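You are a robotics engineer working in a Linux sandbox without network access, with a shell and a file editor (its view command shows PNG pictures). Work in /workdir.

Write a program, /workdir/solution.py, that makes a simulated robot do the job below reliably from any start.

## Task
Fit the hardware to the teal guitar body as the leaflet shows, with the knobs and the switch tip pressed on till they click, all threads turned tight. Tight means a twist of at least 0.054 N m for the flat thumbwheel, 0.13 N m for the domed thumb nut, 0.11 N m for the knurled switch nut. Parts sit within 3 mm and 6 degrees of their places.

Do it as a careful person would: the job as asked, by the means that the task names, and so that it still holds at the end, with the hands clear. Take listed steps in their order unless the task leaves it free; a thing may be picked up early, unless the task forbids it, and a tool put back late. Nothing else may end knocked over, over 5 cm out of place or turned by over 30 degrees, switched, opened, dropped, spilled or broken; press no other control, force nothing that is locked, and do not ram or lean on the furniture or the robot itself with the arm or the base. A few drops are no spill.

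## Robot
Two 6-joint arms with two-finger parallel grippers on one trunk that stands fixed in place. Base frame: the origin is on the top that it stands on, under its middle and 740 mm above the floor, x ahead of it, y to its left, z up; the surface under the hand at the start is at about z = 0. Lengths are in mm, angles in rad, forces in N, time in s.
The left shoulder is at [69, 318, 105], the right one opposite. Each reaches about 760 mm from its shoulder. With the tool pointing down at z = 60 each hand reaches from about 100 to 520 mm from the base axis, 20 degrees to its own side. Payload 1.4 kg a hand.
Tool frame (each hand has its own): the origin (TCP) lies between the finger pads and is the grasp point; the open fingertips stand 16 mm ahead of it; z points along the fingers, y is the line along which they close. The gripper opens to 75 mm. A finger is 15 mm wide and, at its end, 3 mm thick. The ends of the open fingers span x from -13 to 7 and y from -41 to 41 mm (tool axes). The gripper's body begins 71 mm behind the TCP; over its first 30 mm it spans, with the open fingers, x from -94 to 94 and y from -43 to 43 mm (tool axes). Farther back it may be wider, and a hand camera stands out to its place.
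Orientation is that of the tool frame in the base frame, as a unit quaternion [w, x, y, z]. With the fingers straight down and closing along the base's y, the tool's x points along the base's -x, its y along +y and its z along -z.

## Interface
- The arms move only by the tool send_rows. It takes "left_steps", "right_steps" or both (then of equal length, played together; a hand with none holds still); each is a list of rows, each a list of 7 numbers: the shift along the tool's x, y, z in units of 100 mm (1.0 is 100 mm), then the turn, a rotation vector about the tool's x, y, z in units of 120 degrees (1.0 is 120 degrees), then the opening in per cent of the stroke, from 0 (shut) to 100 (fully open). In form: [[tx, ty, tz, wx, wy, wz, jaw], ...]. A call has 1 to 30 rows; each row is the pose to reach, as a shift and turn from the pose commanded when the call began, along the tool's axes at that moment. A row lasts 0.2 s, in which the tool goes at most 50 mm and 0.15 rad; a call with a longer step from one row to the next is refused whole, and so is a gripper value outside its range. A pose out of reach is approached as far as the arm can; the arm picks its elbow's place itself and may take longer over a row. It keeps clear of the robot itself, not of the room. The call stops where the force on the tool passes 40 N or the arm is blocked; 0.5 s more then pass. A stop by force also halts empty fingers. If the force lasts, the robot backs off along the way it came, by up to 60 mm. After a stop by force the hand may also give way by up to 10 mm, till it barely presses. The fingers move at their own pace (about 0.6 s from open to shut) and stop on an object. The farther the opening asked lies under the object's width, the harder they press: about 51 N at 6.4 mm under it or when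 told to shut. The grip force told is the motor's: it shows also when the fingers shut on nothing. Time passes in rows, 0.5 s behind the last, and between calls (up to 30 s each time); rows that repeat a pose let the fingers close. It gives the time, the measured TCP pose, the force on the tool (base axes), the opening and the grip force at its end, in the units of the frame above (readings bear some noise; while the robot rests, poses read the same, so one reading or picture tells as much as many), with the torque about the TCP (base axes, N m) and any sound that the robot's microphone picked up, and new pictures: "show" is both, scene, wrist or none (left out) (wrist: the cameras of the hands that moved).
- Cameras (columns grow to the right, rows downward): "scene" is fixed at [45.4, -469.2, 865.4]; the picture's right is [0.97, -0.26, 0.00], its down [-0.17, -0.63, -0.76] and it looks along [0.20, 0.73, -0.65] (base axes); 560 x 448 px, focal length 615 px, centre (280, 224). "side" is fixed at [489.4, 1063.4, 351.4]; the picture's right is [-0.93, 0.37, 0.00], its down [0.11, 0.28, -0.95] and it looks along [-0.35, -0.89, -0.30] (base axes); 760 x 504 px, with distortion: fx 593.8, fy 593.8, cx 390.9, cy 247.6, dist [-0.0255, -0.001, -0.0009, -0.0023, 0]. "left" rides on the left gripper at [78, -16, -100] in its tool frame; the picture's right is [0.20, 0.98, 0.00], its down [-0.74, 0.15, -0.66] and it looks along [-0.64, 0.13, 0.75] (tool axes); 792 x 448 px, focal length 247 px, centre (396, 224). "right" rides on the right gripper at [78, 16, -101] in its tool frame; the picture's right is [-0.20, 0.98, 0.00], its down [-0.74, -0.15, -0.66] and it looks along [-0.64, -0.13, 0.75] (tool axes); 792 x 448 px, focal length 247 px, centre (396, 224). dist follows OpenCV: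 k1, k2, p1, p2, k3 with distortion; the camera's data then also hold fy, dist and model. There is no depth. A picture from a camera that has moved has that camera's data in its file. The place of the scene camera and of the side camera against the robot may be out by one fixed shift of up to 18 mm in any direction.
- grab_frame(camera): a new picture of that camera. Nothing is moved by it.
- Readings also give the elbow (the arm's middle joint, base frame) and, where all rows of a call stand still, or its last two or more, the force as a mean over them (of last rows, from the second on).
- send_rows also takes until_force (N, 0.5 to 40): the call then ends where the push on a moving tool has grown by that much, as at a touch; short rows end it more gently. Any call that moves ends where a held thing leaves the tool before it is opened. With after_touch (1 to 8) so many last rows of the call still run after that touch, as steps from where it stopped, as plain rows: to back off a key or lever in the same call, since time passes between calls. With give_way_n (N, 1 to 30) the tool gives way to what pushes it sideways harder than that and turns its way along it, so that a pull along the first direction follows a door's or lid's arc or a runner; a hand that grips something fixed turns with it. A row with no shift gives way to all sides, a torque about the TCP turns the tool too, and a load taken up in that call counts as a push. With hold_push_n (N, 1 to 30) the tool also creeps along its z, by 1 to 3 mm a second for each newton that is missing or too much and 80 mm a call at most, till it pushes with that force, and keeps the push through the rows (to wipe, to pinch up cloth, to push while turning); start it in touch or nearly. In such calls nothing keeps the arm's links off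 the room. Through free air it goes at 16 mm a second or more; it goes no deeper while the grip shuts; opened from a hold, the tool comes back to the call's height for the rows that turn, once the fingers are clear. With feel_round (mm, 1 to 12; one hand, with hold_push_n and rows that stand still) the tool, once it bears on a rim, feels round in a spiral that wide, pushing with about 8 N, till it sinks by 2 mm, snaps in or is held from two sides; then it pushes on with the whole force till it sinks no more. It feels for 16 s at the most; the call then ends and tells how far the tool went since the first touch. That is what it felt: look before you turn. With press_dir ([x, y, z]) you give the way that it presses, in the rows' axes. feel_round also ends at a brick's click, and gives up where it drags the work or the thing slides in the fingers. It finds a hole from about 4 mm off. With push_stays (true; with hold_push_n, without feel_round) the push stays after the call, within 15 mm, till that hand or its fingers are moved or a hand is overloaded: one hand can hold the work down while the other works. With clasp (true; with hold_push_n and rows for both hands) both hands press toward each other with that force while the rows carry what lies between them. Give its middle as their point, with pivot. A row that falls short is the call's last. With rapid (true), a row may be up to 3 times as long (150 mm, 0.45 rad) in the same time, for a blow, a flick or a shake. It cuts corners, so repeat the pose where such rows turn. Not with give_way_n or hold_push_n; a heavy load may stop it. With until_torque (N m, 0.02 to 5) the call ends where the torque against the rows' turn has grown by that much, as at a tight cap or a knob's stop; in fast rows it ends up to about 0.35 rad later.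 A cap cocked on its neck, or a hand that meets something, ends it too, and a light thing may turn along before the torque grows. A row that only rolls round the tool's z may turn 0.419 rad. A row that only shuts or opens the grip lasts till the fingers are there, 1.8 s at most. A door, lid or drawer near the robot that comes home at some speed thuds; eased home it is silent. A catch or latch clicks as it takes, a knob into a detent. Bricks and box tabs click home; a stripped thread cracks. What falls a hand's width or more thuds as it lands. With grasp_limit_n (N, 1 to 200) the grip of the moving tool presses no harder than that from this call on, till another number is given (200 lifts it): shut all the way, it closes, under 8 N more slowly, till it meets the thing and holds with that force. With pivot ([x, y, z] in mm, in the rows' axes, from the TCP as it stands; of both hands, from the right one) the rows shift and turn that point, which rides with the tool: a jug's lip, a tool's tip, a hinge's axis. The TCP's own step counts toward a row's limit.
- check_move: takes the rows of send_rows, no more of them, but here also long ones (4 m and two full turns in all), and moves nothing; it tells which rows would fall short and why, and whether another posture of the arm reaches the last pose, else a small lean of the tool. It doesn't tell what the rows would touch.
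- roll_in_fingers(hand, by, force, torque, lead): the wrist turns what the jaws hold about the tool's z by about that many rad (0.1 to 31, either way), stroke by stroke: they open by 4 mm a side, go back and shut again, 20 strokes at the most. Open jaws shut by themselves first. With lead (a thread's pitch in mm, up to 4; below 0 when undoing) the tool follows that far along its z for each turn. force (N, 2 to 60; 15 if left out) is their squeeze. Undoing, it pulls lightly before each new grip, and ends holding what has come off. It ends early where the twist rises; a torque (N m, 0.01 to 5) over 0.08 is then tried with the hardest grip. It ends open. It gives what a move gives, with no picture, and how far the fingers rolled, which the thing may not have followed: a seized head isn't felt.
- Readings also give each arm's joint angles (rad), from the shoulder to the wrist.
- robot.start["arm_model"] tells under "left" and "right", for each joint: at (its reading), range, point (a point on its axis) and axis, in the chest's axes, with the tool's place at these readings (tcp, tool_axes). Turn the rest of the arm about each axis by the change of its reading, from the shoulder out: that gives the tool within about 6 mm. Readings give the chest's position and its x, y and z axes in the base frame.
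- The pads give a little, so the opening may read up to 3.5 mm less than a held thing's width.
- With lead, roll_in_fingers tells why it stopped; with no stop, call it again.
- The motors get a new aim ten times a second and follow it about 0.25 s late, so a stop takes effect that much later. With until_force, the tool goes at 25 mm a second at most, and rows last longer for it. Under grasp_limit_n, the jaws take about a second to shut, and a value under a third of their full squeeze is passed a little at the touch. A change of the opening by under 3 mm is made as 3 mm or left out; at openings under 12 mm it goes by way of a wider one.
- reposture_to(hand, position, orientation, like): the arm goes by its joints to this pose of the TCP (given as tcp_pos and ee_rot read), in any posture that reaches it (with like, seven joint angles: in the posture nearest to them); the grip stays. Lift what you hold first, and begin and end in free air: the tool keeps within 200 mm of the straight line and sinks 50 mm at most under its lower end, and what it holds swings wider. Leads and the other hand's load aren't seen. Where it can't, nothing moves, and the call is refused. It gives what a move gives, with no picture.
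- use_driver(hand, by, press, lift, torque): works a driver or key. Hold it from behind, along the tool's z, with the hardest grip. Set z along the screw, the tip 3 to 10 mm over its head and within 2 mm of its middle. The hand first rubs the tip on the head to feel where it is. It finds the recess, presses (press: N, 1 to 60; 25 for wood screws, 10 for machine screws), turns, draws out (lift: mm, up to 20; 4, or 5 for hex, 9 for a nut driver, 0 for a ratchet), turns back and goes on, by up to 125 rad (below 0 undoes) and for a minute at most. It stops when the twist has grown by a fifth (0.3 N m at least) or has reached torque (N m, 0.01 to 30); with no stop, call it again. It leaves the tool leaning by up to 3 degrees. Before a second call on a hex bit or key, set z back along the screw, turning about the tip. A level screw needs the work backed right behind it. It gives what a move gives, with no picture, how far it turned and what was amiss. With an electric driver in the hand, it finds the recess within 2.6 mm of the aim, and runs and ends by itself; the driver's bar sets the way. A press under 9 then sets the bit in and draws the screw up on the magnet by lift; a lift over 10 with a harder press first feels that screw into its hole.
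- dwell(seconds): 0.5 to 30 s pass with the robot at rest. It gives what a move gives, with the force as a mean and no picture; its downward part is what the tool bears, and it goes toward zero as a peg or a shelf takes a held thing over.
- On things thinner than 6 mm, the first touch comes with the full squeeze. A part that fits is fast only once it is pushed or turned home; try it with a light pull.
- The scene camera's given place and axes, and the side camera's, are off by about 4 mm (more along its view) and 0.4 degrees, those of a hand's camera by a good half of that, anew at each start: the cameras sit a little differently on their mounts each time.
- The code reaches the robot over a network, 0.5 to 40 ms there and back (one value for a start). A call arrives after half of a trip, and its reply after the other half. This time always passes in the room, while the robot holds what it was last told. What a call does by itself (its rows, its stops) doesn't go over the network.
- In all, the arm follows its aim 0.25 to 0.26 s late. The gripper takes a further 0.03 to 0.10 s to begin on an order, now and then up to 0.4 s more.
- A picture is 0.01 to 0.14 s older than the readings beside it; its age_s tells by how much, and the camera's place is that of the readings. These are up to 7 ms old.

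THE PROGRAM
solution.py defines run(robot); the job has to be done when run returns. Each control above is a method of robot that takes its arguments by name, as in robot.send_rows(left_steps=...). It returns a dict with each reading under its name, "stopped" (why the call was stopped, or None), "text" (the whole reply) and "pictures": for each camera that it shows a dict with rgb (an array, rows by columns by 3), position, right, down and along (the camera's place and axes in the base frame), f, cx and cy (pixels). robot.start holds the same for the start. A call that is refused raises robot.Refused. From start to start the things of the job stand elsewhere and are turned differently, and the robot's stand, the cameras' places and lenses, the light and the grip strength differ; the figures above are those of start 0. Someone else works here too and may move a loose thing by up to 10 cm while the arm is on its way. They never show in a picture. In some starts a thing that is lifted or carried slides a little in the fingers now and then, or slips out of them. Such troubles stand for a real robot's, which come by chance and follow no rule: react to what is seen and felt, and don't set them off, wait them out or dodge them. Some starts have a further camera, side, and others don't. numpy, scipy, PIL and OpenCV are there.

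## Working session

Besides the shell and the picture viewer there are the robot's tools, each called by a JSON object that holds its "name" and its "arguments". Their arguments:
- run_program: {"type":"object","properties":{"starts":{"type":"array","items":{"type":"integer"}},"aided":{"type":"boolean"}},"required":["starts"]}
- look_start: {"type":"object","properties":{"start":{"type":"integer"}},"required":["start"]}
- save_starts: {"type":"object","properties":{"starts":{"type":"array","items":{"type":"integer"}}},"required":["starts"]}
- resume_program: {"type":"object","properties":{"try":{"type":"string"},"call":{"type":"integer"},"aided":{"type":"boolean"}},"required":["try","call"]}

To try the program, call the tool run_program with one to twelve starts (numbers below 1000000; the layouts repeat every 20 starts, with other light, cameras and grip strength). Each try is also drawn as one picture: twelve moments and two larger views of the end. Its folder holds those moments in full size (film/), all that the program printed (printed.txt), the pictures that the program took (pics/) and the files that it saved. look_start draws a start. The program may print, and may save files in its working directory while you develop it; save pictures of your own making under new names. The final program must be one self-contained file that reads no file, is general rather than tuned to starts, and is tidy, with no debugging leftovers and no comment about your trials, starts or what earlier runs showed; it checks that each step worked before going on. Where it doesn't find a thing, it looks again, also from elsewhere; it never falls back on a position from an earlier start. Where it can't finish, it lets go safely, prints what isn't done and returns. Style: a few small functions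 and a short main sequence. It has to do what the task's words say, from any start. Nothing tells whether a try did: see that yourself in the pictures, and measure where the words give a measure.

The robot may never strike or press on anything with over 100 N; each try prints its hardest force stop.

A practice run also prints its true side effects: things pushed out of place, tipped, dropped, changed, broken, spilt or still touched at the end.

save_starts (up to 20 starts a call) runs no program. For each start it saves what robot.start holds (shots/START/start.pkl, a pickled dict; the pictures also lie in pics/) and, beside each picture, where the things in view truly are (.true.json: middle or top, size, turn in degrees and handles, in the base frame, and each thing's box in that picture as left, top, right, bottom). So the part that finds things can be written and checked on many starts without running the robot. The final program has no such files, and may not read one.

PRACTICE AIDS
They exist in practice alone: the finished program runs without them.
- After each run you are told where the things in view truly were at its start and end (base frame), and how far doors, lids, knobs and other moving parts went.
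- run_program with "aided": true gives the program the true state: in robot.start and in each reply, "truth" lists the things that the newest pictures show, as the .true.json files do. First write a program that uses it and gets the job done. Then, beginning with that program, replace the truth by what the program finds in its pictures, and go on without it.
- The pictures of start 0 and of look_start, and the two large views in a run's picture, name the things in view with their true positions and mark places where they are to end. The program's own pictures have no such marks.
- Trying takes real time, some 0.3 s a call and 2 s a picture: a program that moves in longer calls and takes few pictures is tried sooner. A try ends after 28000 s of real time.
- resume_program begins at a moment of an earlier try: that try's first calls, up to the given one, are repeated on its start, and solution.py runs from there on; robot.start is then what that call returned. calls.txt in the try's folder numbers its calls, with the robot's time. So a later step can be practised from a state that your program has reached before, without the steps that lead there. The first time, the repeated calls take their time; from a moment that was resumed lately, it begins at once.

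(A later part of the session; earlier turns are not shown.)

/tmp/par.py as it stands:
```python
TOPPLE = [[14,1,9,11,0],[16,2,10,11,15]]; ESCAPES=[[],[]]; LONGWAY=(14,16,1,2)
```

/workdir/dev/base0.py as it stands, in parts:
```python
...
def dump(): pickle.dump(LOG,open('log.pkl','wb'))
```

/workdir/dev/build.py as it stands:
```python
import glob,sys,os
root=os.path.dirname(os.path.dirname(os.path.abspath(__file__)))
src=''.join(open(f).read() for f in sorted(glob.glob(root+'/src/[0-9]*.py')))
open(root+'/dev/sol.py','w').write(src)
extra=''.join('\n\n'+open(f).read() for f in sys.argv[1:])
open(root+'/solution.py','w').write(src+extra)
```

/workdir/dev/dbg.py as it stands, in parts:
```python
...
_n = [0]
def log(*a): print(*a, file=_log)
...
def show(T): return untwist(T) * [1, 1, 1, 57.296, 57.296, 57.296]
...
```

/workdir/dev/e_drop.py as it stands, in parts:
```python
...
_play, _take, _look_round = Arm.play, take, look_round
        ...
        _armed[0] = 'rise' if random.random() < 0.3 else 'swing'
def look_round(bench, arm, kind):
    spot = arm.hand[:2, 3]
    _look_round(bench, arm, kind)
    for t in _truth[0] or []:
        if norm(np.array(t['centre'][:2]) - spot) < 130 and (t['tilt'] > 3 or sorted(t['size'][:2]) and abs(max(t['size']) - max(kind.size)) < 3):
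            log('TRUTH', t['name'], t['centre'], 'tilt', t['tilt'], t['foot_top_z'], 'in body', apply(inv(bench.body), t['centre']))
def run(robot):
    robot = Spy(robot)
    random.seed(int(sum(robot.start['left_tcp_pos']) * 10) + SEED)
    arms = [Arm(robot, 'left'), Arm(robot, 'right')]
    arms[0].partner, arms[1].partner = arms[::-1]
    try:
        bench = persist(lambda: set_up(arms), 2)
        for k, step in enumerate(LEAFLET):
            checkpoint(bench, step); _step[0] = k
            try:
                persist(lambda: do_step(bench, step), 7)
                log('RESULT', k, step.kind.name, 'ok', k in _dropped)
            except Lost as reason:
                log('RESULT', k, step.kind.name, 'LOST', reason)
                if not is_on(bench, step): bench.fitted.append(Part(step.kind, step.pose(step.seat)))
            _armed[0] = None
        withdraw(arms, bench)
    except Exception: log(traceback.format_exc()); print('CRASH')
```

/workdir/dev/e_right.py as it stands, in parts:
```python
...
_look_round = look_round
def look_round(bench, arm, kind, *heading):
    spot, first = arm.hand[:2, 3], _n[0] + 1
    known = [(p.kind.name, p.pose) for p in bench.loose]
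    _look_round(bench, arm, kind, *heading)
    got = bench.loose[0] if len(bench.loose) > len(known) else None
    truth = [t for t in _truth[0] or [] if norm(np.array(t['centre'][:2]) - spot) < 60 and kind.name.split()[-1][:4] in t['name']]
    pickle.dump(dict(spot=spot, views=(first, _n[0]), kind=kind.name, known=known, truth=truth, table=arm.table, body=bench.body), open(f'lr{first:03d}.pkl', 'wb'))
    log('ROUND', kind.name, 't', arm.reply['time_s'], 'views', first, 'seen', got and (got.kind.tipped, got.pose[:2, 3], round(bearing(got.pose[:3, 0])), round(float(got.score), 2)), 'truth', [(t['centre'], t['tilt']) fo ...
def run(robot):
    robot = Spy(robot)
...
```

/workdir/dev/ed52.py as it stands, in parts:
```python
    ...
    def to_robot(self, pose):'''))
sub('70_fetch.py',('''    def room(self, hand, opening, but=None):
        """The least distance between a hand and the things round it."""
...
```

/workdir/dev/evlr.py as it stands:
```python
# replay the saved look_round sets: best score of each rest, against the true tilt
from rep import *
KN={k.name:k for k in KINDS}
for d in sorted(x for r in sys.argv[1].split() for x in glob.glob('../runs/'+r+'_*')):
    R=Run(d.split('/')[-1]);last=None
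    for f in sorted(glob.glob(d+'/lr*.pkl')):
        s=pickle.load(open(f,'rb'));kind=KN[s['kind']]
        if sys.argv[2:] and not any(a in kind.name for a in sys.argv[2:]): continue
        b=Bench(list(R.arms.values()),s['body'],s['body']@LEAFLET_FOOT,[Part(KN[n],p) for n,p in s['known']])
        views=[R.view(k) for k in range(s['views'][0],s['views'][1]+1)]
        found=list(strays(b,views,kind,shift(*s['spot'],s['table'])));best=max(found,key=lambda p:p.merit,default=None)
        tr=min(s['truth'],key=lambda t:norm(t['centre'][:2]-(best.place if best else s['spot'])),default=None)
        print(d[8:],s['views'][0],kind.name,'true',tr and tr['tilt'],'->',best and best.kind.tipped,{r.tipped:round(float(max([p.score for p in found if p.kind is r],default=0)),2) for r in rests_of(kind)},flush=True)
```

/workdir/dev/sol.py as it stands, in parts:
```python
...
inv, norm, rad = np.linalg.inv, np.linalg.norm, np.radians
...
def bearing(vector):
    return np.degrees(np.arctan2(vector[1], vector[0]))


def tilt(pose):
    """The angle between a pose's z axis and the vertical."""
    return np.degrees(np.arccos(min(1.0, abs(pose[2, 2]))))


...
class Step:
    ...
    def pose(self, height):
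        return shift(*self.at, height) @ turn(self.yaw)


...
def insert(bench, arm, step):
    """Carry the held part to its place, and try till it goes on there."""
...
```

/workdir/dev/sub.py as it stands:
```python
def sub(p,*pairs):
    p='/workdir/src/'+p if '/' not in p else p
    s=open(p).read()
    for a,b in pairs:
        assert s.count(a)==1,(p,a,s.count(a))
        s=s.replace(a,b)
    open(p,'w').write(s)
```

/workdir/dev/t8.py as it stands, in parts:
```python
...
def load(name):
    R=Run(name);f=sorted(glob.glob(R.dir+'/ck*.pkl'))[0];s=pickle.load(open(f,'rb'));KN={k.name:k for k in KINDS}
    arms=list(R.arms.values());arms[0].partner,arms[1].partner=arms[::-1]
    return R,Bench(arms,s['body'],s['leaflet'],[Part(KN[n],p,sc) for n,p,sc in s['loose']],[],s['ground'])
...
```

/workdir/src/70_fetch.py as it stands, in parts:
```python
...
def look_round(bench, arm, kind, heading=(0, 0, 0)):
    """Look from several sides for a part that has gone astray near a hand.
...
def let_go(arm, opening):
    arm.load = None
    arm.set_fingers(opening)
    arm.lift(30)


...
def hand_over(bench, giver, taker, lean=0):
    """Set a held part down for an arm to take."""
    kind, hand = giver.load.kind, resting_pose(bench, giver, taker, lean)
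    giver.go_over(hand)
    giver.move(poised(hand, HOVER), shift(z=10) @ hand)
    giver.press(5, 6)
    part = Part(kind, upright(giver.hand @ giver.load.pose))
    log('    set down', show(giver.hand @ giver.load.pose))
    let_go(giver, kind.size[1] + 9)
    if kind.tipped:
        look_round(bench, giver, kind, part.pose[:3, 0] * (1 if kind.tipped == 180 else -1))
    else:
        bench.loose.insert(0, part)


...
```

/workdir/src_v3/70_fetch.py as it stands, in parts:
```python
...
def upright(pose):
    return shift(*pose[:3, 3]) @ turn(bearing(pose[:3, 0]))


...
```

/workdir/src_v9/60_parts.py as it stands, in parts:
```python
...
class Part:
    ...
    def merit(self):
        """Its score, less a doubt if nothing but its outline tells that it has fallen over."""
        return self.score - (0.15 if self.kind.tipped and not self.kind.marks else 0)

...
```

```bash
cd /workdir/runs; for d in 046_*; do echo == $d; grep -E "^(KNOCK|ROUND|TROUBLE|RESULT|ESCAPE|Trace|[A-Za-z]*Error)|set down|leant on" $d/log.txt | cut -c1-170; done
```

```text
== 046_start100
KNOCK orange knob
    set down [ 169.73   38.32    7.08   -0.03   -0.32 -120.12]
ROUND orange knob t 193.6 views 33 seen (0, array([168.72,  38.38]), 0, 0.93) truth [([170.0, 39.0, 8.0], 0)]
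TROUBLE still upright
    set down [ 147.86   57.79   19.02   71.93   40.96 -102.51]
ROUND orange knob t 242.1 views 41 seen (180, array([133.38,  27.12]), 0, 0.97) truth []
    set down [ 169.25  -20.72   15.8    87.86   23.63 -125.87]
ROUND orange knob t 295.5 views 49 seen (90, array([156.99, -21.74]), -148, 0.89) truth [([158.0, -22.0, 12.0], 90)]
    set down [129.07  39.95   2.97   0.22   0.09 -89.51]
ROUND orange knob t 341.0 views 56 seen (90, array([131.09,  40.03]), 91, 0.93) truth [([131.0, 37.0, 12.0], 90)]
    set down [110.28 102.58   4.03   0.5    0.2   -0.09]
ROUND orange knob t 384.2 views 63 seen (90, array([112.75, 102.63]), 180, 0.83) truth [([112.0, 99.0, 12.0], 90)]
    set down [188.93  18.37   4.67  -0.1    0.26  29.86]
ROUND orange knob t 433.8 views 70 seen (90, array([189.21,  21.37]), -151, 0.88) truth [([189.0, 21.0, 12.0], 90)]
TROUBLE the orange knob is not ready to be taken
    set down [331.62 420.13   0.69   0.07  -0.34   0.32]
ROUND orange knob t 480.1 views 77 seen (90, array([330.12, 421.58]), -180, 0.93) truth [([330.0, 422.0, 12.0], 90)]
    set down [231.35 459.94   0.01   0.12  -0.15 -29.86]
ROUND orange knob t 528.9 views 84 seen (90, array([226.75, 455.88]), 148, 0.89) truth [([228.0, 455.0, 12.0], 90)]
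    set down [410.34 501.26   0.07   0.12  -0.18 -59.82]
ROUND orange knob t 579.5 views 91 seen (90, array([409.72, 501.82]), 120, 0.88) truth [([359.0, 473.0, 8.0], 0), ([408.0, 503.0, 12.0], 90)]
    set down [410.97 500.63   6.69 -71.96  41.24 102.39]
ROUND orange knob t 626.2 views 98 seen (0, array([405.95, 510.66]), 0, 0.95) truth [([359.0, 473.0, 8.0], 0), ([406.0, 512.0, 8.0], 0)]
TROUBLE the orange knob is not ready to be taken
RESULT orange knob LOST the orange knob is not ready to be taken
KNOCK gold pickup
    set down [149.3   39.91   4.62  -0.19  -0.47 -60.36]
ROUND gold pickup t 682.8 views 105 seen (180, array([152.48,  40.08]), 120, 0.98) truth [([151.0, 41.0, 13.0], 0)]
    set down [ 150.02   39.2     3.43    0.23   -0.47 -149.66]
ROUND gold pickup t 732.3 views 112 seen (0, array([149.17,  40.7 ]), 30, 0.91) truth [([150.0, 40.0, 13.0], 0)]
RESULT gold pickup ok
    set down [ 149.95   38.91    3.35    0.16   -0.48 -149.78]
KNOCK tailpiece
    set down [ 109.48  100.36    3.14    0.21   -0.06 -150.  ]
ROUND tailpiece t 825.5 views 123 seen (0, array([109.86, 100.76]), 31, 0.86) truth [([109.0, 101.0, 7.0], 0)]
TROUBLE still upright
    set down [ 108.22   98.65    2.21   -0.38   -0.36 -150.12]
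ROUND tailpiece t 875.4 views 130 seen (0, array([108.14,  99.06]), 29, 0.87) truth [([108.0, 98.0, 7.0], 0)]
TROUBLE still upright
    set down [ 109.33   99.04    2.53   -0.27   -0.37 -149.89]
ROUND tailpiece t 926.0 views 137 seen (0, array([109.59,  99.82]), 31, 0.86) truth [([109.0, 99.0, 7.0], 0)]
TROUBLE still upright
RESULT tailpiece ok
    set down [ 108.56   99.26    3.39   -0.43   -0.53 -149.69]
KNOCK switch tip
    set down [330.69 420.74   1.24   0.31  -0.22 -60.19]
ROUND switch tip t 1010.2 views 147 seen (0, array([328.86, 420.86]), 0, 0.87) truth []
TROUBLE still upright
    set down [331.15 419.59   8.53  36.44  62.87 -52.16]
ROUND switch tip t 1056.4 views 154 seen (90, array([328.82, 410.38]), 124, 0.89) truth []
    set down [310.48 320.05  -1.21   0.35  -0.63 -89.9 ]
ROUND switch tip t 1105.5 views 161 seen (90, array([309.43, 319.99]), 92, 0.84) truth []
    set down [169.17 -21.32   4.35  -0.19  -0.3   29.71]
ROUND switch tip t 1155.6 views 168 seen (90, array([173.43, -21.04]), -149, 0.87) truth []
    set down [152.11 -61.22   8.64   0.4   -0.89 -29.65]
ROUND switch tip t 1206.6 views 175 seen (90, array([159.89, -60.92]), 148, 0.82) truth []
    set down [230.84 459.28  -0.08   0.21  -0.22 -29.8 ]
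ROUND switch tip t 1265.4 views 182 seen (90, array([229.04, 457.88]), 148, 0.91) truth []
TROUBLE the switch tip is not ready to be taken
    set down [ 269.8   280.34    7.62   88.78   23.53 -125.68]
ROUND switch tip t 1310.8 views 189 seen (0, array([259.16, 277.03]), 0, 0.92) truth []
RESULT switch tip ok
    set down [331.08 420.93   0.15   0.27  -0.33 -90.44]
KNOCK jack plate
    set down [ 311.68  339.63    8.26   39.53  -68.24 -103.98]
ROUND jack plate t 1385.0 views 199 seen (0, array([318.3 , 335.54]), 56, 0.9) truth [([319.0, 335.0, 9.0], 0)]
TROUBLE still upright
    set down [ 169.7   -41.45    5.78    0.04   -0.67 -120.12]
ROUND jack plate t 1433.2 views 206 seen (0, array([171.7 , -41.71]), 59, 0.87) truth [([172.0, -40.0, 9.0], 0)]
TROUBLE still upright
    set down [231.49 460.54   9.89  51.71 -51.21 -78.43]
ROUND jack plate t 1487.4 views 213 seen (0, array([237.95, 462.91]), 91, 0.93) truth [([239.0, 462.0, 9.0], 0)]
TROUBLE still upright
RESULT jack plate ok
    set down [ 169.85  -42.94    6.45    0.02   -0.43 -119.93]
== 046_start104
KNOCK black knob
    set down [328.58 341.7   10.45 -54.19  54.11  78.12]
ROUND black knob t 173.0 views 33 seen (90, array([345.9, 354.2]), 92, 0.91) truth [([334.0, 356.0, 12.0], 90)]
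    set down [149.67  40.2    2.71   0.08  -0.12 -90.02]
ROUND black knob t 223.3 views 40 seen (90, array([149.46,  40.75]), 89, 0.93) truth [([145.0, 41.0, 12.0], 90)]
    set down [150.45 -20.42   1.54   0.45  -0.07 -30.25]
ROUND black knob t 273.8 views 47 seen (90, array([150.87, -20.29]), 151, 0.91) truth [([148.0, -20.0, 12.0], 90)]
    set down [110.77 -79.86   1.22   0.19  -0.09   0.06]
ROUND black knob t 320.6 views 54 seen (90, array([111.16, -81.09]), -180, 0.93) truth [([109.0, -81.0, 12.0], 90)]
    set down [170.54 -80.44   1.35   0.05  -0.28   0.14]
ROUND black knob t 370.0 views 61 seen (90, array([171.52, -80.66]), -177, 0.89) truth [([169.0, -79.0, 12.0], 90)]
TROUBLE the black knob is not ready to be taken
    set down [229.98 159.04   0.54  -0.21  -0.34   0.16]
ROUND black knob t 423.3 views 68 seen (90, array([230.22, 160.51]), -180, 0.9) truth [([222.0, 162.0, 12.0], 90)]
    set down [109.44 100.09   3.72  -0.25   0.02  -0.09]
ROUND black knob t 473.1 views 75 seen (90, array([112.15, 106.48]), -176, 0.91) truth [([103.0, 107.0, 12.0], 90)]
    set down [291.42 158.48  -0.15   0.01  -0.46 -89.6 ]
ROUND black knob t 520.7 views 82 seen (90, array([279.19, 161.02]), 86, 0.82) truth [([271.0, 161.0, 12.0], 90)]
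TROUBLE the left hand stopped in row 4 (left hand): the held thing left the tool; the commanded pose is now the measured one
RESULT black knob LOST the left hand stopped in row 4 (left hand): the held thing left the tool; the commanded pose is now the measured one
ROUND black knob t 561.1 views 89 seen (180, array([277.92, 150.3 ]), 0, 0.86) truth []
KNOCK black pickup
    set down [128.97  34.9   22.73   0.37 100.47 148.59]
ROUND black pickup t 617.8 views 96 seen (0, array([122.42,  16.3 ]), 12, 0.8) truth []
TROUBLE still upright
    set down [149.26  38.02   2.94  -0.32  -0.25 -90.02]
ROUND black pickup t 675.7 views 103 seen (0, array([152.57,  40.21]), 90, 0.84) truth []
TROUBLE still upright
    set down [ 348.53  356.32   15.07   21.86  -83.99 -127.89]
ROUND black pickup t 726.9 views 110 seen (90, array([334.62, 382.05]), 32, 0.85) truth []
    set down [ 131.66   34.31   14.3    16.72  -64.5  -137.13]
ROUND black pickup t 776.2 views 117 seen (0, array([128.57,  50.41]), 30, 0.83) truth []
RESULT black pickup ok
    set down [148.63  40.05   2.69  -0.43   0.29  90.19]
KNOCK bridge
TROUBLE the left hand stopped in row 1 (left hand): the held thing left the tool; the commanded pose is now the measured one
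ROUND bridge t 846.8 views 127 seen (0, array([447.55, 406.65]), 79, 0.96) truth []
    set down [128.17 -40.11   2.23  -1.     0.11 179.76]
ROUND bridge t 899.5 views 134 seen (0, array([130.79, -40.8 ]), 0, 0.95) truth []
TROUBLE still upright
    set down [189.7  -59.38  11.72  47.78 -47.82 -80.96]
ROUND bridge t 950.3 views 141 seen (90, array([181.59, -57.69]), 91, 0.85) truth []
    set down [ 230.54  157.07    3.81   19.38  -73.57 -133.76]
ROUND bridge t 1000.0 views 148 seen (0, array([223.41, 164.79]), 30, 0.96) truth []
RESULT bridge ok
    set down [ 129.25  -41.44    5.54    0.78   -0.87 -179.82]
KNOCK switch tip
ROUND switch tip t 1057.9 views 157 seen (90, array([171.51, 134.32]), -104, 0.91) truth []
TROUBLE the switch tip is no longer where it was
    set down [329.21 340.57  12.01  36.62  63.19 -51.48]
ROUND switch tip t 1102.4 views 164 seen (0, array([331.11, 336.02]), 0, 0.9) truth []
RESULT switch tip ok
    set down [330.17 339.46  -0.08  -0.15  -0.28  30.41]
KNOCK orange knob
    set down [210.55 137.53  10.06 -55.22  54.61  77.54]
ROUND orange knob t 1181.8 views 176 seen (90, array([211.74, 144.86]), -90, 0.91) truth []
    set down [371.54 359.86  10.53  36.93  62.6  -51.99]
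ROUND orange knob t 1230.9 views 183 seen (0, array([377.36, 354.  ]), 0, 0.95) truth []
RESULT orange knob ok
    set down [190.45 119.36   0.9   -0.19  -0.15  59.98]
```

```bash
cd /workdir/runs; n=$(grep -n "KNOCK gold" 046_start100/log.txt | cut -d: -f1); sed -n "$n,$((n+45))p" 046_start100/log.txt | cut -c1-220; cd ../dev; python3 evlr.py 046 gold "black pickup"
```

```text
KNOCK gold pickup
  cpu 5.0
  #592 t=632.6 rows l n=1  z=126.5 Fz=-0.1 gap=52.1 
  #594 t=634.7 rows l n=7  z=127.5 Fz=1.7 gap=52.1 
  #595 t=636.4 rows l n=6  z=56.9 Fz=0.0 gap=52.1 
  [view 103]
    spot [306.71 316.28   0.18   0.14  -0.11  82.38] score 0.93 moved [-2.37 -2.29] -0.40402201423003703
  #597 t=637.6 rows l n=1  z=55.3 Fz=-0.7 gap=52.1 
  #598 t=638.5 rows l n=2  z=48.1 Fz=1.1 gap=52.1 
  #599 t=639.9 rows l n=4  z=24.8 Fz=1.2 gap=52.1 
  #600 t=641.4 rows l n=5 {'hold_push_n': 3} z=16.4 Fz=4.7 gap=52.1 
  [view 104]
    part [306.61 316.61  -0.81   0.    -0.    82.41] like 0.91
    landed True [-1.43 -0.54]
  #602 t=642.7 rows l n=3  z=22.2 Fz=-0.1 gap=52.1 
  #603 t=643.6 rows l n=2  z=29.3 Fz=0.4 gap=52.1 
  #604 t=645.5 rows l n=1  z=29.7 Fz=-0.3 gap=37.4 
  #605 t=646.7 rows l n=3 {'hold_push_n': 3} z=29.5 Fz=3.5 gap=37.4 
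  #606 t=647.7 rows l n=2  z=59.2 Fz=-0.8 gap=37.4 
  #655 t=658.5 rows l n=3  z=127.2 Fz=-3.1 gap=37.4 
  #656 t=663.3 rows l n=20  z=126.0 Fz=-3.3 gap=37.4 
  #657 t=664.4 rows l n=3  z=41.9 Fz=0.1 gap=37.4 
  #658 t=666.2 rows l n=6 {'hold_push_n': 5} z=35.0 Fz=2.9 gap=37.4 
    set down [149.3   39.91   4.62  -0.19  -0.47 -60.36]
  #659 t=667.5 rows l n=1  z=35.3 Fz=-0.4 gap=47.5 
  #660 t=668.3 rows l n=1  z=58.9 Fz=-2.2 gap=47.5 
  #661 t=669.3 rows l n=2  z=125.9 Fz=-1.5 gap=47.5 
  #662 t=670.2 rows l n=1  z=125.7 Fz=0.0 gap=74.9 
  #663 t=671.3 rows l n=2  z=127.9 Fz=-0.5 gap=74.9 
  [view 105]
  #665 t=674.1 rows l n=11  z=127.7 Fz=1.1 gap=74.9 
  [view 106]
  #667 t=677.0 rows l n=11  z=127.9 Fz=-1.6 gap=74.9 
  [view 107]
  #669 t=679.9 rows l n=11  z=123.5 Fz=0.2 gap=74.9 
  [view 108]
  #671 t=682.8 rows l n=11  z=125.5 Fz=1.4 gap=74.9 
  [view 109]
    dropped [(180, 152.0, 40.0, 1.0, 0.98), (0, 153.0, 40.0, 1.0, 0.78), (180, 153.0, 42.0, 0.0, 0.89), (0, 149.0, 40.0, 2.0, 0.74), (0, 151.0, 40.0, 0.0, 0.73), (180, 149.0, 40.0, 1.0, 0.84), (180, 150.0, 40.0, 0.0, 0.8
ROUND gold pickup t 682.8 views 105 seen (180, array([152.48,  40.08]), 120, 0.98) truth [([151.0, 41.0, 13.0], 0)]
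  cpu 5.0
  #673 t=688.8 rows l n=1  z=125.5 Fz=0.3 gap=52.1 
  #675 t=689.9 rows l n=2  z=127.8 Fz=-2.1 gap=52.1 
  #676 t=691.6 rows l n=6  z=53.4 Fz=-1.2 gap=52.1 
  [view 110]
    spot [149.82  40.67   2.33  -0.08   0.03 119.4 ] score 0.97 moved [-2.66  0.59] -0.47758488939889787
046_start100 105 gold pickup true 0 -> 180 {0: 0.78, 90: 0.0, 180: 0.98}
046_start100 112 gold pickup true 0 -> 0 {0: 0.91, 90: 0.0, 180: 0.97}
046_start104 96 black pickup true None -> 0 {0: 0.8, 90: 0.0, 180: 0.0}
046_start104 103 black pickup true None -> 0 {0: 0.84, 90: 0.0, 180: 0.0}
046_start104 110 black pickup true None -> 90 {0: 0.0, 90: 0.85, 180: 0.0}
046_start104 117 black pickup true None -> 0 {0: 0.83, 90: 0.54, 180: 0.0}
```

```bash
cd /workdir/dev; cat > ed53.py <<'P'
from sub import sub
sub('60_parts.py',('''        return self.score - (0.15 if self.kind.tipped and not self.kind.marks else 0)''','''        return self.score - (0 if self.kind.marks else self.kind.tipped / 600)'''))
sub('70_fetch.py',('''    part = Part(kind, upright(giver.hand @ giver.load.pose))
    log('    set down', show(giver.hand @ giver.load.pose))
    let_go(giver, kind.size[1] + 9)
    if kind.tipped:
        look_round(bench, giver, kind, part.pose[:3, 0] * (1 if kind.tipped == 180 else -1))
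    else:
        bench.loose.insert(0, part)
''','''    pose = giver.hand @ giver.load.pose
    log('    set down', show(pose))
    let_go(giver, kind.size[1] + 9)
    if tilt(pose) > 30:
        look_round(bench, giver, kind, pose[:3, 0] * (1 if kind.tipped == 180 else -1))
    else:
        bench.loose.insert(0, Part(kind, upright(pose)))
'''))
P
python3 ed53.py; python3 build.py; python3 evlr.py "041 042 043" gold
```

```text
041_start100 43 gold pickup true 90 -> 90 {0: 0.0, 90: 0.94, 180: 0.43}
041_start100 50 gold pickup true 0 -> 0 {0: 0.86, 90: 0.0, 180: 0.96}
041_start100 57 gold pickup true 90 -> 90 {0: 0.0, 90: 0.92, 180: 0.56}
041_start100 64 gold pickup true 0 -> 0 {0: 0.89, 90: 0.0, 180: 0.96}
041_start105 91 gold pickup true 0 -> 0 {0: 0.91, 90: 0.0, 180: 0.97}
043_start104 43 gold pickup true 0 -> 0 {0: 0.93, 90: 0.0, 180: 0.97}
043_start104 50 gold pickup true 90 -> 90 {0: 0.0, 90: 0.91, 180: 0.49}
043_start104 57 gold pickup true 90 -> 90 {0: 0.0, 90: 0.94, 180: 0.5}
043_start104 64 gold pickup true 0 -> 0 {0: 0.89, 90: 0.0, 180: 0.97}
043_start112 67 gold pickup true 0 -> 0 {0: 0.64, 90: 0.0, 180: 0.65}
043_start112 74 gold pickup true 90 -> 90 {0: 0.0, 90: 0.94, 180: 0.0}
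043_start112 81 gold pickup true 180 -> 180 {0: 0.0, 90: 0.0, 180: 0.96}
043_start112 88 gold pickup true 180 -> 180 {0: 0.0, 90: 0.0, 180: 0.96}
043_start112 95 gold pickup true 180 -> 180 {0: 0.0, 90: 0.0, 180: 0.96}
043_start112 102 gold pickup true None -> 180 {0: 0.0, 90: 0.54, 180: 0.96}
043_start112 109 gold pickup true None -> 180 {0: 0.0, 90: 0.43, 180: 0.96}
043_start112 116 gold pickup true 180 -> 180 {0: 0.0, 90: 0.0, 180: 0.96}
043_start112 123 gold pickup true 180 -> 180 {0: 0.0, 90: 0.47, 180: 0.96}
043_start112 130 gold pickup true None -> 180 {0: 0.0, 90: 0.0, 180: 0.96}
043_start112 137 gold pickup true 180 -> 180 {0: 0.0, 90: 0.0, 180: 0.96}
043_start112 144 gold pickup true 180 -> 180 {0: 0.0, 90: 0.0, 180: 0.96}
043_start112 151 gold pickup true None -> 180 {0: 0.0, 90: 0.55, 180: 0.96}
043_start112 158 gold pickup true 180 -> 180 {0: 0.0, 90: 0.51, 180: 0.96}
043_start112 165 gold pickup true 180 -> 180 {0: 0.0, 90: 0.0, 180: 0.96}
043_start116 44 gold pickup true 0 -> 0 {0: 0.91, 90: 0.52, 180: 0.97}
043_start116 51 gold pickup true 90 -> 90 {0: 0.0, 90: 0.89, 180: 0.4}
043_start116 58 gold pickup true 180 -> 180 {0: 0.0, 90: 0.54, 180: 0.97}
043_start116 65 gold pickup true 90 -> 90 {0: 0.0, 90: 0.91, 180: 0.46}
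043_start116 72 gold pickup true None -> 180 {0: 0.0, 90: 0.0, 180: 0.96}
043_start116 79 gold pickup true 90 -> 90 {0: 0.0, 90: 0.87, 180: 0.54}
043_start116 86 gold pickup true 0 -> 0 {0: 0.91, 90: 0.0, 180: 0.96}
043_start133 47 gold pickup true 90 -> 90 {0: 0.0, 90: 0.93, 180: 0.44}
043_start133 54 gold pickup true 0 -> 0 {0: 0.9, 90: 0.0, 180: 0.96}
```

```bash
cd /workdir/dev; python3 - <<'P'
s=open('e_drop.py').read()
a=s.index('def look_round');b=s.index('def run')
s=s[:a]+'''def look_round(bench, arm, kind, *heading):
    spot, first = arm.hand[:2, 3], _n[0] + 1
    known = [(p.kind.name, p.pose) for p in bench.loose]
    _look_round(bench, arm, kind, *heading)
    got = bench.loose[0] if len(bench.loose) > len(known) else None
    truth = [t for t in _truth[0] or [] if norm(np.array(t['centre'][:2]) - spot) < 200 and kind.name.split()[-1][:4] in t['name'] and (kind.name.split()[0][:4] in t['name'])]
    pickle.dump(dict(spot=spot, views=(first, _n[0]), kind=kind.name, known=known, truth=truth, table=arm.table, body=bench.body), open(f'lr{first:03d}.pkl', 'wb'))
    log('ROUND', kind.name, 't', arm.reply['time_s'], 'views', first, 'seen', got and (got.kind.tipped, got.pose[:3, 3].round(), round(bearing(got.pose[:3, 0])), round(float(got.score), 2)), 'truth', [(t['centre'], t['tilt']) for t in truth])
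'''+s[b:].replace('step), 7)','step), 5)')
open('e_drop.py','w').write(s)
P
echo "DROPS=(0,1,2,9,10,11,14,15,16,17); SEED=3" > /tmp/par.py; python3 build.py dbg.py /tmp/par.py e_drop.py
```

```text
(no output)
```

{"name": "run_program", "arguments": {"starts": [105,112], "aided": true}}

```text
start 105: the program ran to its end; ended at 2164 s after 1685 calls; force stops 0; side effects: none; picture: runs/047_start105/film.png
truly, at the start (base frame, mm): open black pickup middle [108.0, 154.0, 13.0], turned 34.0 degrees; cream pickup ring middle [333.0, 285.0, 4.0], turned -3.0 degrees; covered gold pickup middle [187.0, 289.0, 13.0], turned 29.0 degrees; cream pickup ring middle [406.0, 265.0, 4.0], turned 7.0 degrees; saddle bridge middle [438.0, 387.0, 7.0], turned -14.0 degrees; tailpiece middle [526.0, 447.0, 7.0], turned 8.0 degrees; jack plate middle [376.0, 452.0, 9.0], turned -89.0 degrees; cream switch washer middle [282.0, 370.0, 2.0], turned -106.0 degrees; flat thumbwheel middle [144.0, 460.0, 3.0], turned -117.0 degrees; domed thumb nut middle [153.0, 393.0, 7.0], turned -58.0 degrees; flat thumbwheel middle [226.0, 421.0, 3.0], turned -77.0 degrees; domed thumb nut middle [279.0, 303.0, 7.0], turned -102.0 degrees; black knob middle [236.0, 465.0, 8.0], turned -94.0 degrees; black knob middle [294.0, 462.0, 8.0], turned -126.0 degrees; orange knob middle [229.0, 369.0, 8.0], turned -93.0 degrees; orange knob middle [269.0, 241.0, 8.0], turned -95.0 degrees
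truly, at the end (base frame, mm): open black pickup middle [344.0, -62.0, 42.0], turned -90.0 degrees; cream pickup ring middle [346.0, 14.0, 47.0], turned -90.0 degrees; covered gold pickup middle [345.0, 14.0, 42.0], turned 90.0 degrees; cream pickup ring middle [344.0, -62.0, 47.0], turned -90.0 degrees; saddle bridge middle [345.0, 60.0, 58.0], turned -90.0 degrees; tailpiece middle [346.0, 102.0, 50.0], turned -90.0 degrees; jack plate middle [267.0, -17.0, 40.0], turned -91.0 degrees; cream switch washer middle [416.0, -75.0, 45.0], turned -107.0 degrees; flat thumbwheel middle [382.0, 60.0, 48.0], turned 47.0 degrees; domed thumb nut middle [304.0, 103.0, 63.0], turned -144.0 degrees; flat thumbwheel middle [308.0, 61.0, 48.0], turned 74.0 degrees; domed thumb nut middle [386.0, 102.0, 63.0], turned -121.0 degrees; black knob middle [229.0, 99.0, 52.0], turned 50.0 degrees; black knob middle [263.0, 137.0, 52.0], turned 70.0 degrees; orange knob middle [235.0, 41.0, 52.0], turned -112.0 degrees; orange knob middle [265.0, 73.0, 52.0], turned 85.0 degrees

start 112: the program ran to its end; ended at 2273 s after 1814 calls; force stops 0; side effects: none; picture: runs/047_start112/film.png
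truly, at the start (base frame, mm): open black pickup middle [150.0, 45.0, 13.0], turned -4.0 degrees; cream pickup ring middle [384.0, 128.0, 4.0], turned -7.0 degrees; covered gold pickup middle [252.0, 134.0, 13.0], turned 1.0 degrees; cream pickup ring middle [463.0, 147.0, 4.0], turned 7.0 degrees; saddle bridge middle [481.0, 265.0, 7.0], turned 27.0 degrees; tailpiece middle [548.0, 297.0, 7.0], turned -10.0 degrees; jack plate middle [384.0, 293.0, 9.0], turned -96.0 degrees; cream switch washer middle [331.0, 233.0, 2.0], turned -94.0 degrees; flat thumbwheel middle [233.0, 321.0, 3.0], turned -100.0 degrees; domed thumb nut middle [157.0, 312.0, 7.0], turned -118.0 degrees; flat thumbwheel middle [115.0, 171.0, 3.0], turned -82.0 degrees; domed thumb nut middle [176.0, 231.0, 7.0], turned -114.0 degrees; black knob middle [335.0, 341.0, 8.0], turned -76.0 degrees; black knob middle [381.0, 222.0, 8.0], turned -95.0 degrees; orange knob middle [271.0, 274.0, 8.0], turned -96.0 degrees; orange knob middle [197.0, 129.0, 8.0], turned -79.0 degrees
truly, at the end (base frame, mm): open black pickup middle [344.0, -211.0, 42.0], turned -90.0 degrees; cream pickup ring middle [346.0, -135.0, 47.0], turned -90.0 degrees; covered gold pickup middle [345.0, -135.0, 42.0], turned -90.0 degrees; cream pickup ring middle [344.0, -211.0, 47.0], turned -90.0 degrees; saddle bridge middle [346.0, -89.0, 58.0], turned -91.0 degrees; tailpiece middle [346.0, -46.0, 50.0], turned -90.0 degrees; jack plate middle [267.0, -167.0, 40.0], turned -91.0 degrees; cream switch washer middle [417.0, -225.0, 45.0], turned 111.0 degrees; flat thumbwheel middle [308.0, -89.0, 48.0], turned 80.0 degrees; domed thumb nut middle [304.0, -47.0, 63.0], turned 119.0 degrees; flat thumbwheel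 middle [382.0, -89.0, 48.0], turned 78.0 degrees; domed thumb nut middle [386.0, -47.0, 63.0], turned -117.0 degrees; black knob middle [263.0, -13.0, 52.0], turned 10.0 degrees; black knob middle [229.0, -51.0, 52.0], turned 75.0 degrees; orange knob middle [235.0, -109.0, 52.0], turned 164.0 degrees; orange knob middle [265.0, -78.0, 51.0], turned 120.0 degrees
```

```bash
cd /workdir/runs; for d in 047_*; do echo == $d; grep -E "^(DROP |ROUND|TROUBLE|RESULT|Trace|[A-Za-z]*Error)|set down|leant on" $d/log.txt | cut -c1-170; done
```

```text
== 047_start105
DROP jack plate swing row 14 of 24 part [362.63 465.06  98.82  -0.15  -0.19  93.8 ]
TROUBLE the held thing left the tool
ROUND jack plate t 164.5 views 34 seen (67, array([448., 229.,  -1.]), -125, 0.74) truth [([455.0, 214.0, 12.0], 67)]
    set down [ 129.05   33.81   10.04   18.28  -71.76 -133.76]
ROUND jack plate t 213.8 views 41 seen (0, array([129.,  39.,  -0.]), 30, 0.9) truth [([128.0, 38.0, 9.0], 0)]
RESULT 0 jack plate ok True
DROP gold pickup swing row 10 of 15 part [261.31 299.04 105.99   3.67   6.13 120.16]
TROUBLE the held thing left the tool
ROUND gold pickup t 293.3 views 59 seen (0, array([200.,  89.,  45.]), 101, 0.94) truth [([202.0, 82.0, 56.0], 0)]
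    set down [127.62  38.06   3.75  -0.04   0.51 120.02]
RESULT 1 gold pickup ok True
DROP black pickup swing row 4 of 5 part [116.72 106.21 110.71   0.29   0.29 -54.54]
TROUBLE the held thing left the tool
ROUND black pickup t 383.2 views 76 seen (0, array([145.,  12.,   4.]), 110, 0.88) truth [([143.0, 7.0, 13.0], 0)]
RESULT 2 black pickup ok True
    set down [150.43  -3.23   5.22  -0.45  -0.27  -0.19]
RESULT 3 washer ok False
RESULT 4 thumbwheel ok False
RESULT 5 thumbwheel ok False
RESULT 6 ring ok False
ROUND ring t 739.8 views 136 seen (0, array([391., 329.,  -0.]), 121, 0.95) truth [([402.0, 314.0, 4.0], 0)]
TROUBLE the ring is no longer where it was
    set down [150.19  -3.67   4.58  -0.44   0.28 120.25]
RESULT 7 ring ok False
    set down [ 150.64   -0.3     4.88   -0.04   -0.67 -120.14]
RESULT 8 switch nut ok False
DROP tailpiece rise row 3 of 4 part [514.66 465.8   38.13  -0.15  -0.61 100.34]
TROUBLE the held thing left the tool
ROUND tailpiece t 1013.5 views 177 seen (0, array([535., 469.,  -2.]), 96, 0.93) truth [([550.0, 450.0, 7.0], 0)]
    set down [330.24 381.16   0.94   0.34  -0.34 -60.15]
RESULT 9 tailpiece ok True
DROP bridge swing row 4 of 17 part [424.12 404.05 112.06   0.24   0.54  77.42]
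TROUBLE the held thing left the tool
ROUND bridge t 1109.0 views 195 seen (90, array([431., 319.,  -2.]), 49, 0.86) truth [([441.0, 303.0, 7.0], 90)]
    set down [334.55 381.65   8.06  52.85 -30.78 -54.63]
ROUND bridge t 1155.8 views 202 seen (0, array([328., 381.,  -1.]), 119, 0.96) truth [([341.0, 365.0, 7.0], 0)]
RESULT 10 bridge ok True
DROP switch tip swing row 4 of 29 part [237.57 209.01 107.58   0.6    0.65  11.81]
TROUBLE the held thing left the tool
ROUND switch tip t 1231.0 views 217 seen (0, array([231., 191.,   0.]), 0, 0.89) truth []
ROUND switch tip t 1277.2 views 223 seen (0, array([230., 194.,   3.]), 0, 0.75) truth []
TROUBLE the switch tip is no longer where it was
    set down [148.67  -0.15   5.12  -0.46   0.06 179.93]
RESULT 11 switch tip ok True
RESULT 12 domed nut ok False
RESULT 13 domed nut ok False
DROP orange knob swing row 3 of 24 part [236.63 391.98 111.03   0.02   0.36  24.53]
TROUBLE the held thing left the tool
ROUND orange knob t 1686.8 views 288 seen (180, array([237., 328.,   1.]), 0, 0.96) truth []
    set down [ 332.23  379.47   10.86   72.6    41.46 -102.15]
ROUND orange knob t 1737.9 views 296 seen (90, array([315., 377.,   1.]), -125, 0.95) truth [([328.0, 363.0, 12.0], 90), ([269.0, 241.0, 8.0], 0)]
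    set down [328.68 238.92  -0.48   0.55  -0.29 -89.87]
    set down [351.13 321.17   9.8   36.62  63.36 -51.74]
ROUND orange knob t 1810.2 views 305 seen (0, array([356., 311.,   0.]), 0, 0.94) truth [([366.0, 296.0, 8.0], 0), ([269.0, 241.0, 8.0], 0)]
RESULT 14 orange knob ok True
DROP orange knob swing row 9 of 18 part [258.23 251.56 108.55   0.44   0.61 -18.5 ]
TROUBLE the held thing left the tool
ROUND orange knob t 1882.2 views 321 seen (0, array([275., 182.,  44.]), 0, 0.96) truth [([235.0, 41.0, 52.0], 0), ([281.0, 171.0, 51.0], 0)]
RESULT 15 orange knob ok True
DROP black knob rise row 3 of 4 part [218.88 476.66  29.97   0.17   0.99  51.4 ]
TROUBLE the held thing left the tool
ROUND black knob t 1952.3 views 337 seen (180, array([245., 430.,   1.]), 0, 0.93) truth [([260.0, 418.0, 8.0], 180), ([294.0, 462.0, 8.0], 0)]
    set down [329.61 379.53   7.27 -54.44  54.2   77.29]
ROUND black knob t 1994.1 views 344 seen (90, array([334., 394.,   1.]), 85, 0.91) truth [([347.0, 379.0, 12.0], 90), ([294.0, 462.0, 8.0], 0)]
    set down [331.93 380.3    6.08 -72.22  41.33 101.88]
ROUND black knob t 2038.6 views 351 seen (0, array([327., 392.,   1.]), 0, 0.93) truth [([341.0, 377.0, 8.0], 0), ([294.0, 462.0, 8.0], 0)]
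RESULT 16 black knob ok True
DROP black knob rise row 3 of 4 part [274.69 474.05  27.43   0.84   0.93  36.38]
TROUBLE the held thing left the tool
ROUND black knob t 2108.2 views 367 seen (0, array([280., 466.,  -0.]), 0, 0.94) truth [([296.0, 454.0, 8.0], 0)]
RESULT 17 black knob ok True
== 047_start112
    set down [108.05 -80.76   3.38   0.08  -0.26  -0.11]
DROP jack plate swing row 4 of 12 part [109.98 -84.96  97.79   0.27   0.06  -1.46]
TROUBLE the held thing left the tool
ROUND jack plate t 192.3 views 37 seen (0, array([ 157., -117.,    2.]), 31, 0.85) truth [([169.0, -117.0, 9.0], 0)]
    set down [109.34 -80.81   4.62  -0.57  -0.05  29.9 ]
RESULT 0 jack plate ok True
ROUND gold pickup t 289.1 views 53 seen (0, array([219., 216.,   2.]), 92, 0.64) truth [([231.0, 225.0, 13.0], 0)]
TROUBLE the gold pickup is no longer where it was
    set down [110.57 -81.74   4.82  -0.05  -0.01  -0.07]
DROP gold pickup swing row 3 of 11 part [110.99 -81.6   95.33  -0.27   0.11   0.37]
TROUBLE the held thing left the tool
ROUND gold pickup t 359.1 views 63 seen (90, array([135., -52.,   3.]), 164, 0.96) truth [([148.0, -52.0, 19.0], 90)]
    set down [249.18  75.8    9.01  -0.2   73.57 164.16]
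ROUND gold pickup t 407.5 views 70 seen (0, array([252., 104.,   1.]), 1, 0.9) truth [([264.0, 103.0, 13.0], 0)]
RESULT 1 gold pickup ok True
DROP black pickup swing row 1 of 16 part [133.53  43.63 100.14  -0.49   0.57  85.25]
TROUBLE the held thing left the tool
ROUND black pickup t 486.8 views 86 seen (0, array([143.,  43.,   5.]), 82, 0.83) truth [([159.0, 42.0, 13.0], 0)]
RESULT 2 black pickup ok True
    set down [127.28  60.11   2.98  -0.04  -0.28  -0.11]
RESULT 3 washer ok False
RESULT 4 thumbwheel ok False
RESULT 5 thumbwheel ok False
    set down [109.69  79.45   3.32  -0.57  -0.16 119.85]
RESULT 6 ring ok False
    set down [110.02  76.76   3.57  -0.34   0.21 120.02]
RESULT 7 ring ok False
RESULT 8 switch nut ok False
    set down [127.61  59.62   6.87  -0.43  -0.16  -0.74]
TROUBLE the right hand stopped in row 4 (right hand): the held thing left the tool; the commanded pose is now the measured one
ROUND tailpiece t 1123.0 views 186 seen (0, array([126.,  62.,   5.]), 12, 0.87) truth [([139.0, 61.0, 7.0], 0)]
DROP tailpiece swing row 2 of 11 part [119.83  60.06 109.78  -0.76   0.26  12.06]
TROUBLE the held thing left the tool
ROUND tailpiece t 1158.2 views 194 seen (0, array([174.,  36.,   5.]), 14, 0.9) truth [([189.0, 36.0, 7.0], 0)]
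RESULT 9 tailpiece ok True
    set down [ 127.73   59.29    4.2    -0.12   -0.79 -150.51]
DROP bridge rise row 3 of 4 part [ 125.33   59.52   29.45   -1.19   -0.91 -149.79]
TROUBLE the held thing left the tool
ROUND bridge t 1257.2 views 212 seen (0, array([124.,  70.,   4.]), 12, 0.96) truth [([139.0, 69.0, 7.0], 0)]
RESULT 10 bridge ok True
DROP switch tip swing row 13 of 14 part [ 66.06 -49.68 109.52   0.55   0.29  -7.55]
TROUBLE the held thing left the tool
ROUND switch tip t 1379.7 views 244 seen (90, array([323., 154.,   1.]), -43, 0.87) truth []
    set down [ 230.24   76.63    2.62    0.2    -0.9  -119.91]
    set down [231.2   80.07  10.33 -18.32  67.91  26.86]
ROUND switch tip t 1446.8 views 253 seen (0, array([242.,  85.,   1.]), 0, 0.88) truth []
RESULT 11 switch tip ok True
    set down [291.21 136.85   1.42  -0.1   -0.41 -90.31]
RESULT 12 domed nut ok False
    set down [ 189.02   35.76    1.81    0.22   -0.52 -149.85]
RESULT 13 domed nut ok False
DROP orange knob swing row 15 of 25 part [256.66 279.02 109.05   0.28   0.38   0.7 ]
TROUBLE the held thing left the tool
ROUND orange knob t 1877.1 views 315 seen (0, array([393.,  62.,   1.]), 0, 0.92) truth [([407.0, 63.0, 8.0], 0), ([197.0, 129.0, 8.0], 0)]
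RESULT 14 orange knob ok True
DROP orange knob rise row 3 of 4 part [183.07 132.4   34.1    0.02   0.72 -59.46]
TROUBLE the held thing left the tool
ROUND orange knob t 1948.4 views 331 seen (0, array([138., 195.,   1.]), 0, 0.93) truth [([150.0, 194.0, 8.0], 0)]
RESULT 15 orange knob ok True
DROP black knob swing row 1 of 20 part [364.48 224.24 109.09   0.12   0.73 -14.6 ]
TROUBLE the held thing left the tool
ROUND black knob t 2032.5 views 350 seen (180, array([313., 234.,   0.]), 0, 0.95) truth []
    set down [290.42 138.58   6.75 -54.36  54.41  77.88]
ROUND black knob t 2080.7 views 358 seen (90, array([284., 152.,   1.]), 85, 0.84) truth [([335.0, 341.0, 8.0], 0), ([295.0, 150.0, 12.0], 90)]
    set down [ 329.86  218.23   -1.22    0.04   -0.22 -119.6 ]
    set down [ 331.93  219.97    7.46   72.06   41.26 -102.26]
ROUND black knob t 2149.0 views 367 seen (0, array([329., 214.,  -0.]), 0, 0.93) truth [([335.0, 341.0, 8.0], 0), ([341.0, 212.0, 8.0], 0)]
RESULT 16 black knob ok True
DROP black knob swing row 21 of 24 part [317.08 346.51 109.55   0.27   1.14  21.03]
TROUBLE the held thing left the tool
ROUND black knob t 2233.2 views 386 seen (0, array([288.,  29.,  44.]), 0, 0.78) truth [([300.0, 29.0, 51.0], 0), ([229.0, -51.0, 52.0], 0)]
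RESULT 17 black knob ok True
```

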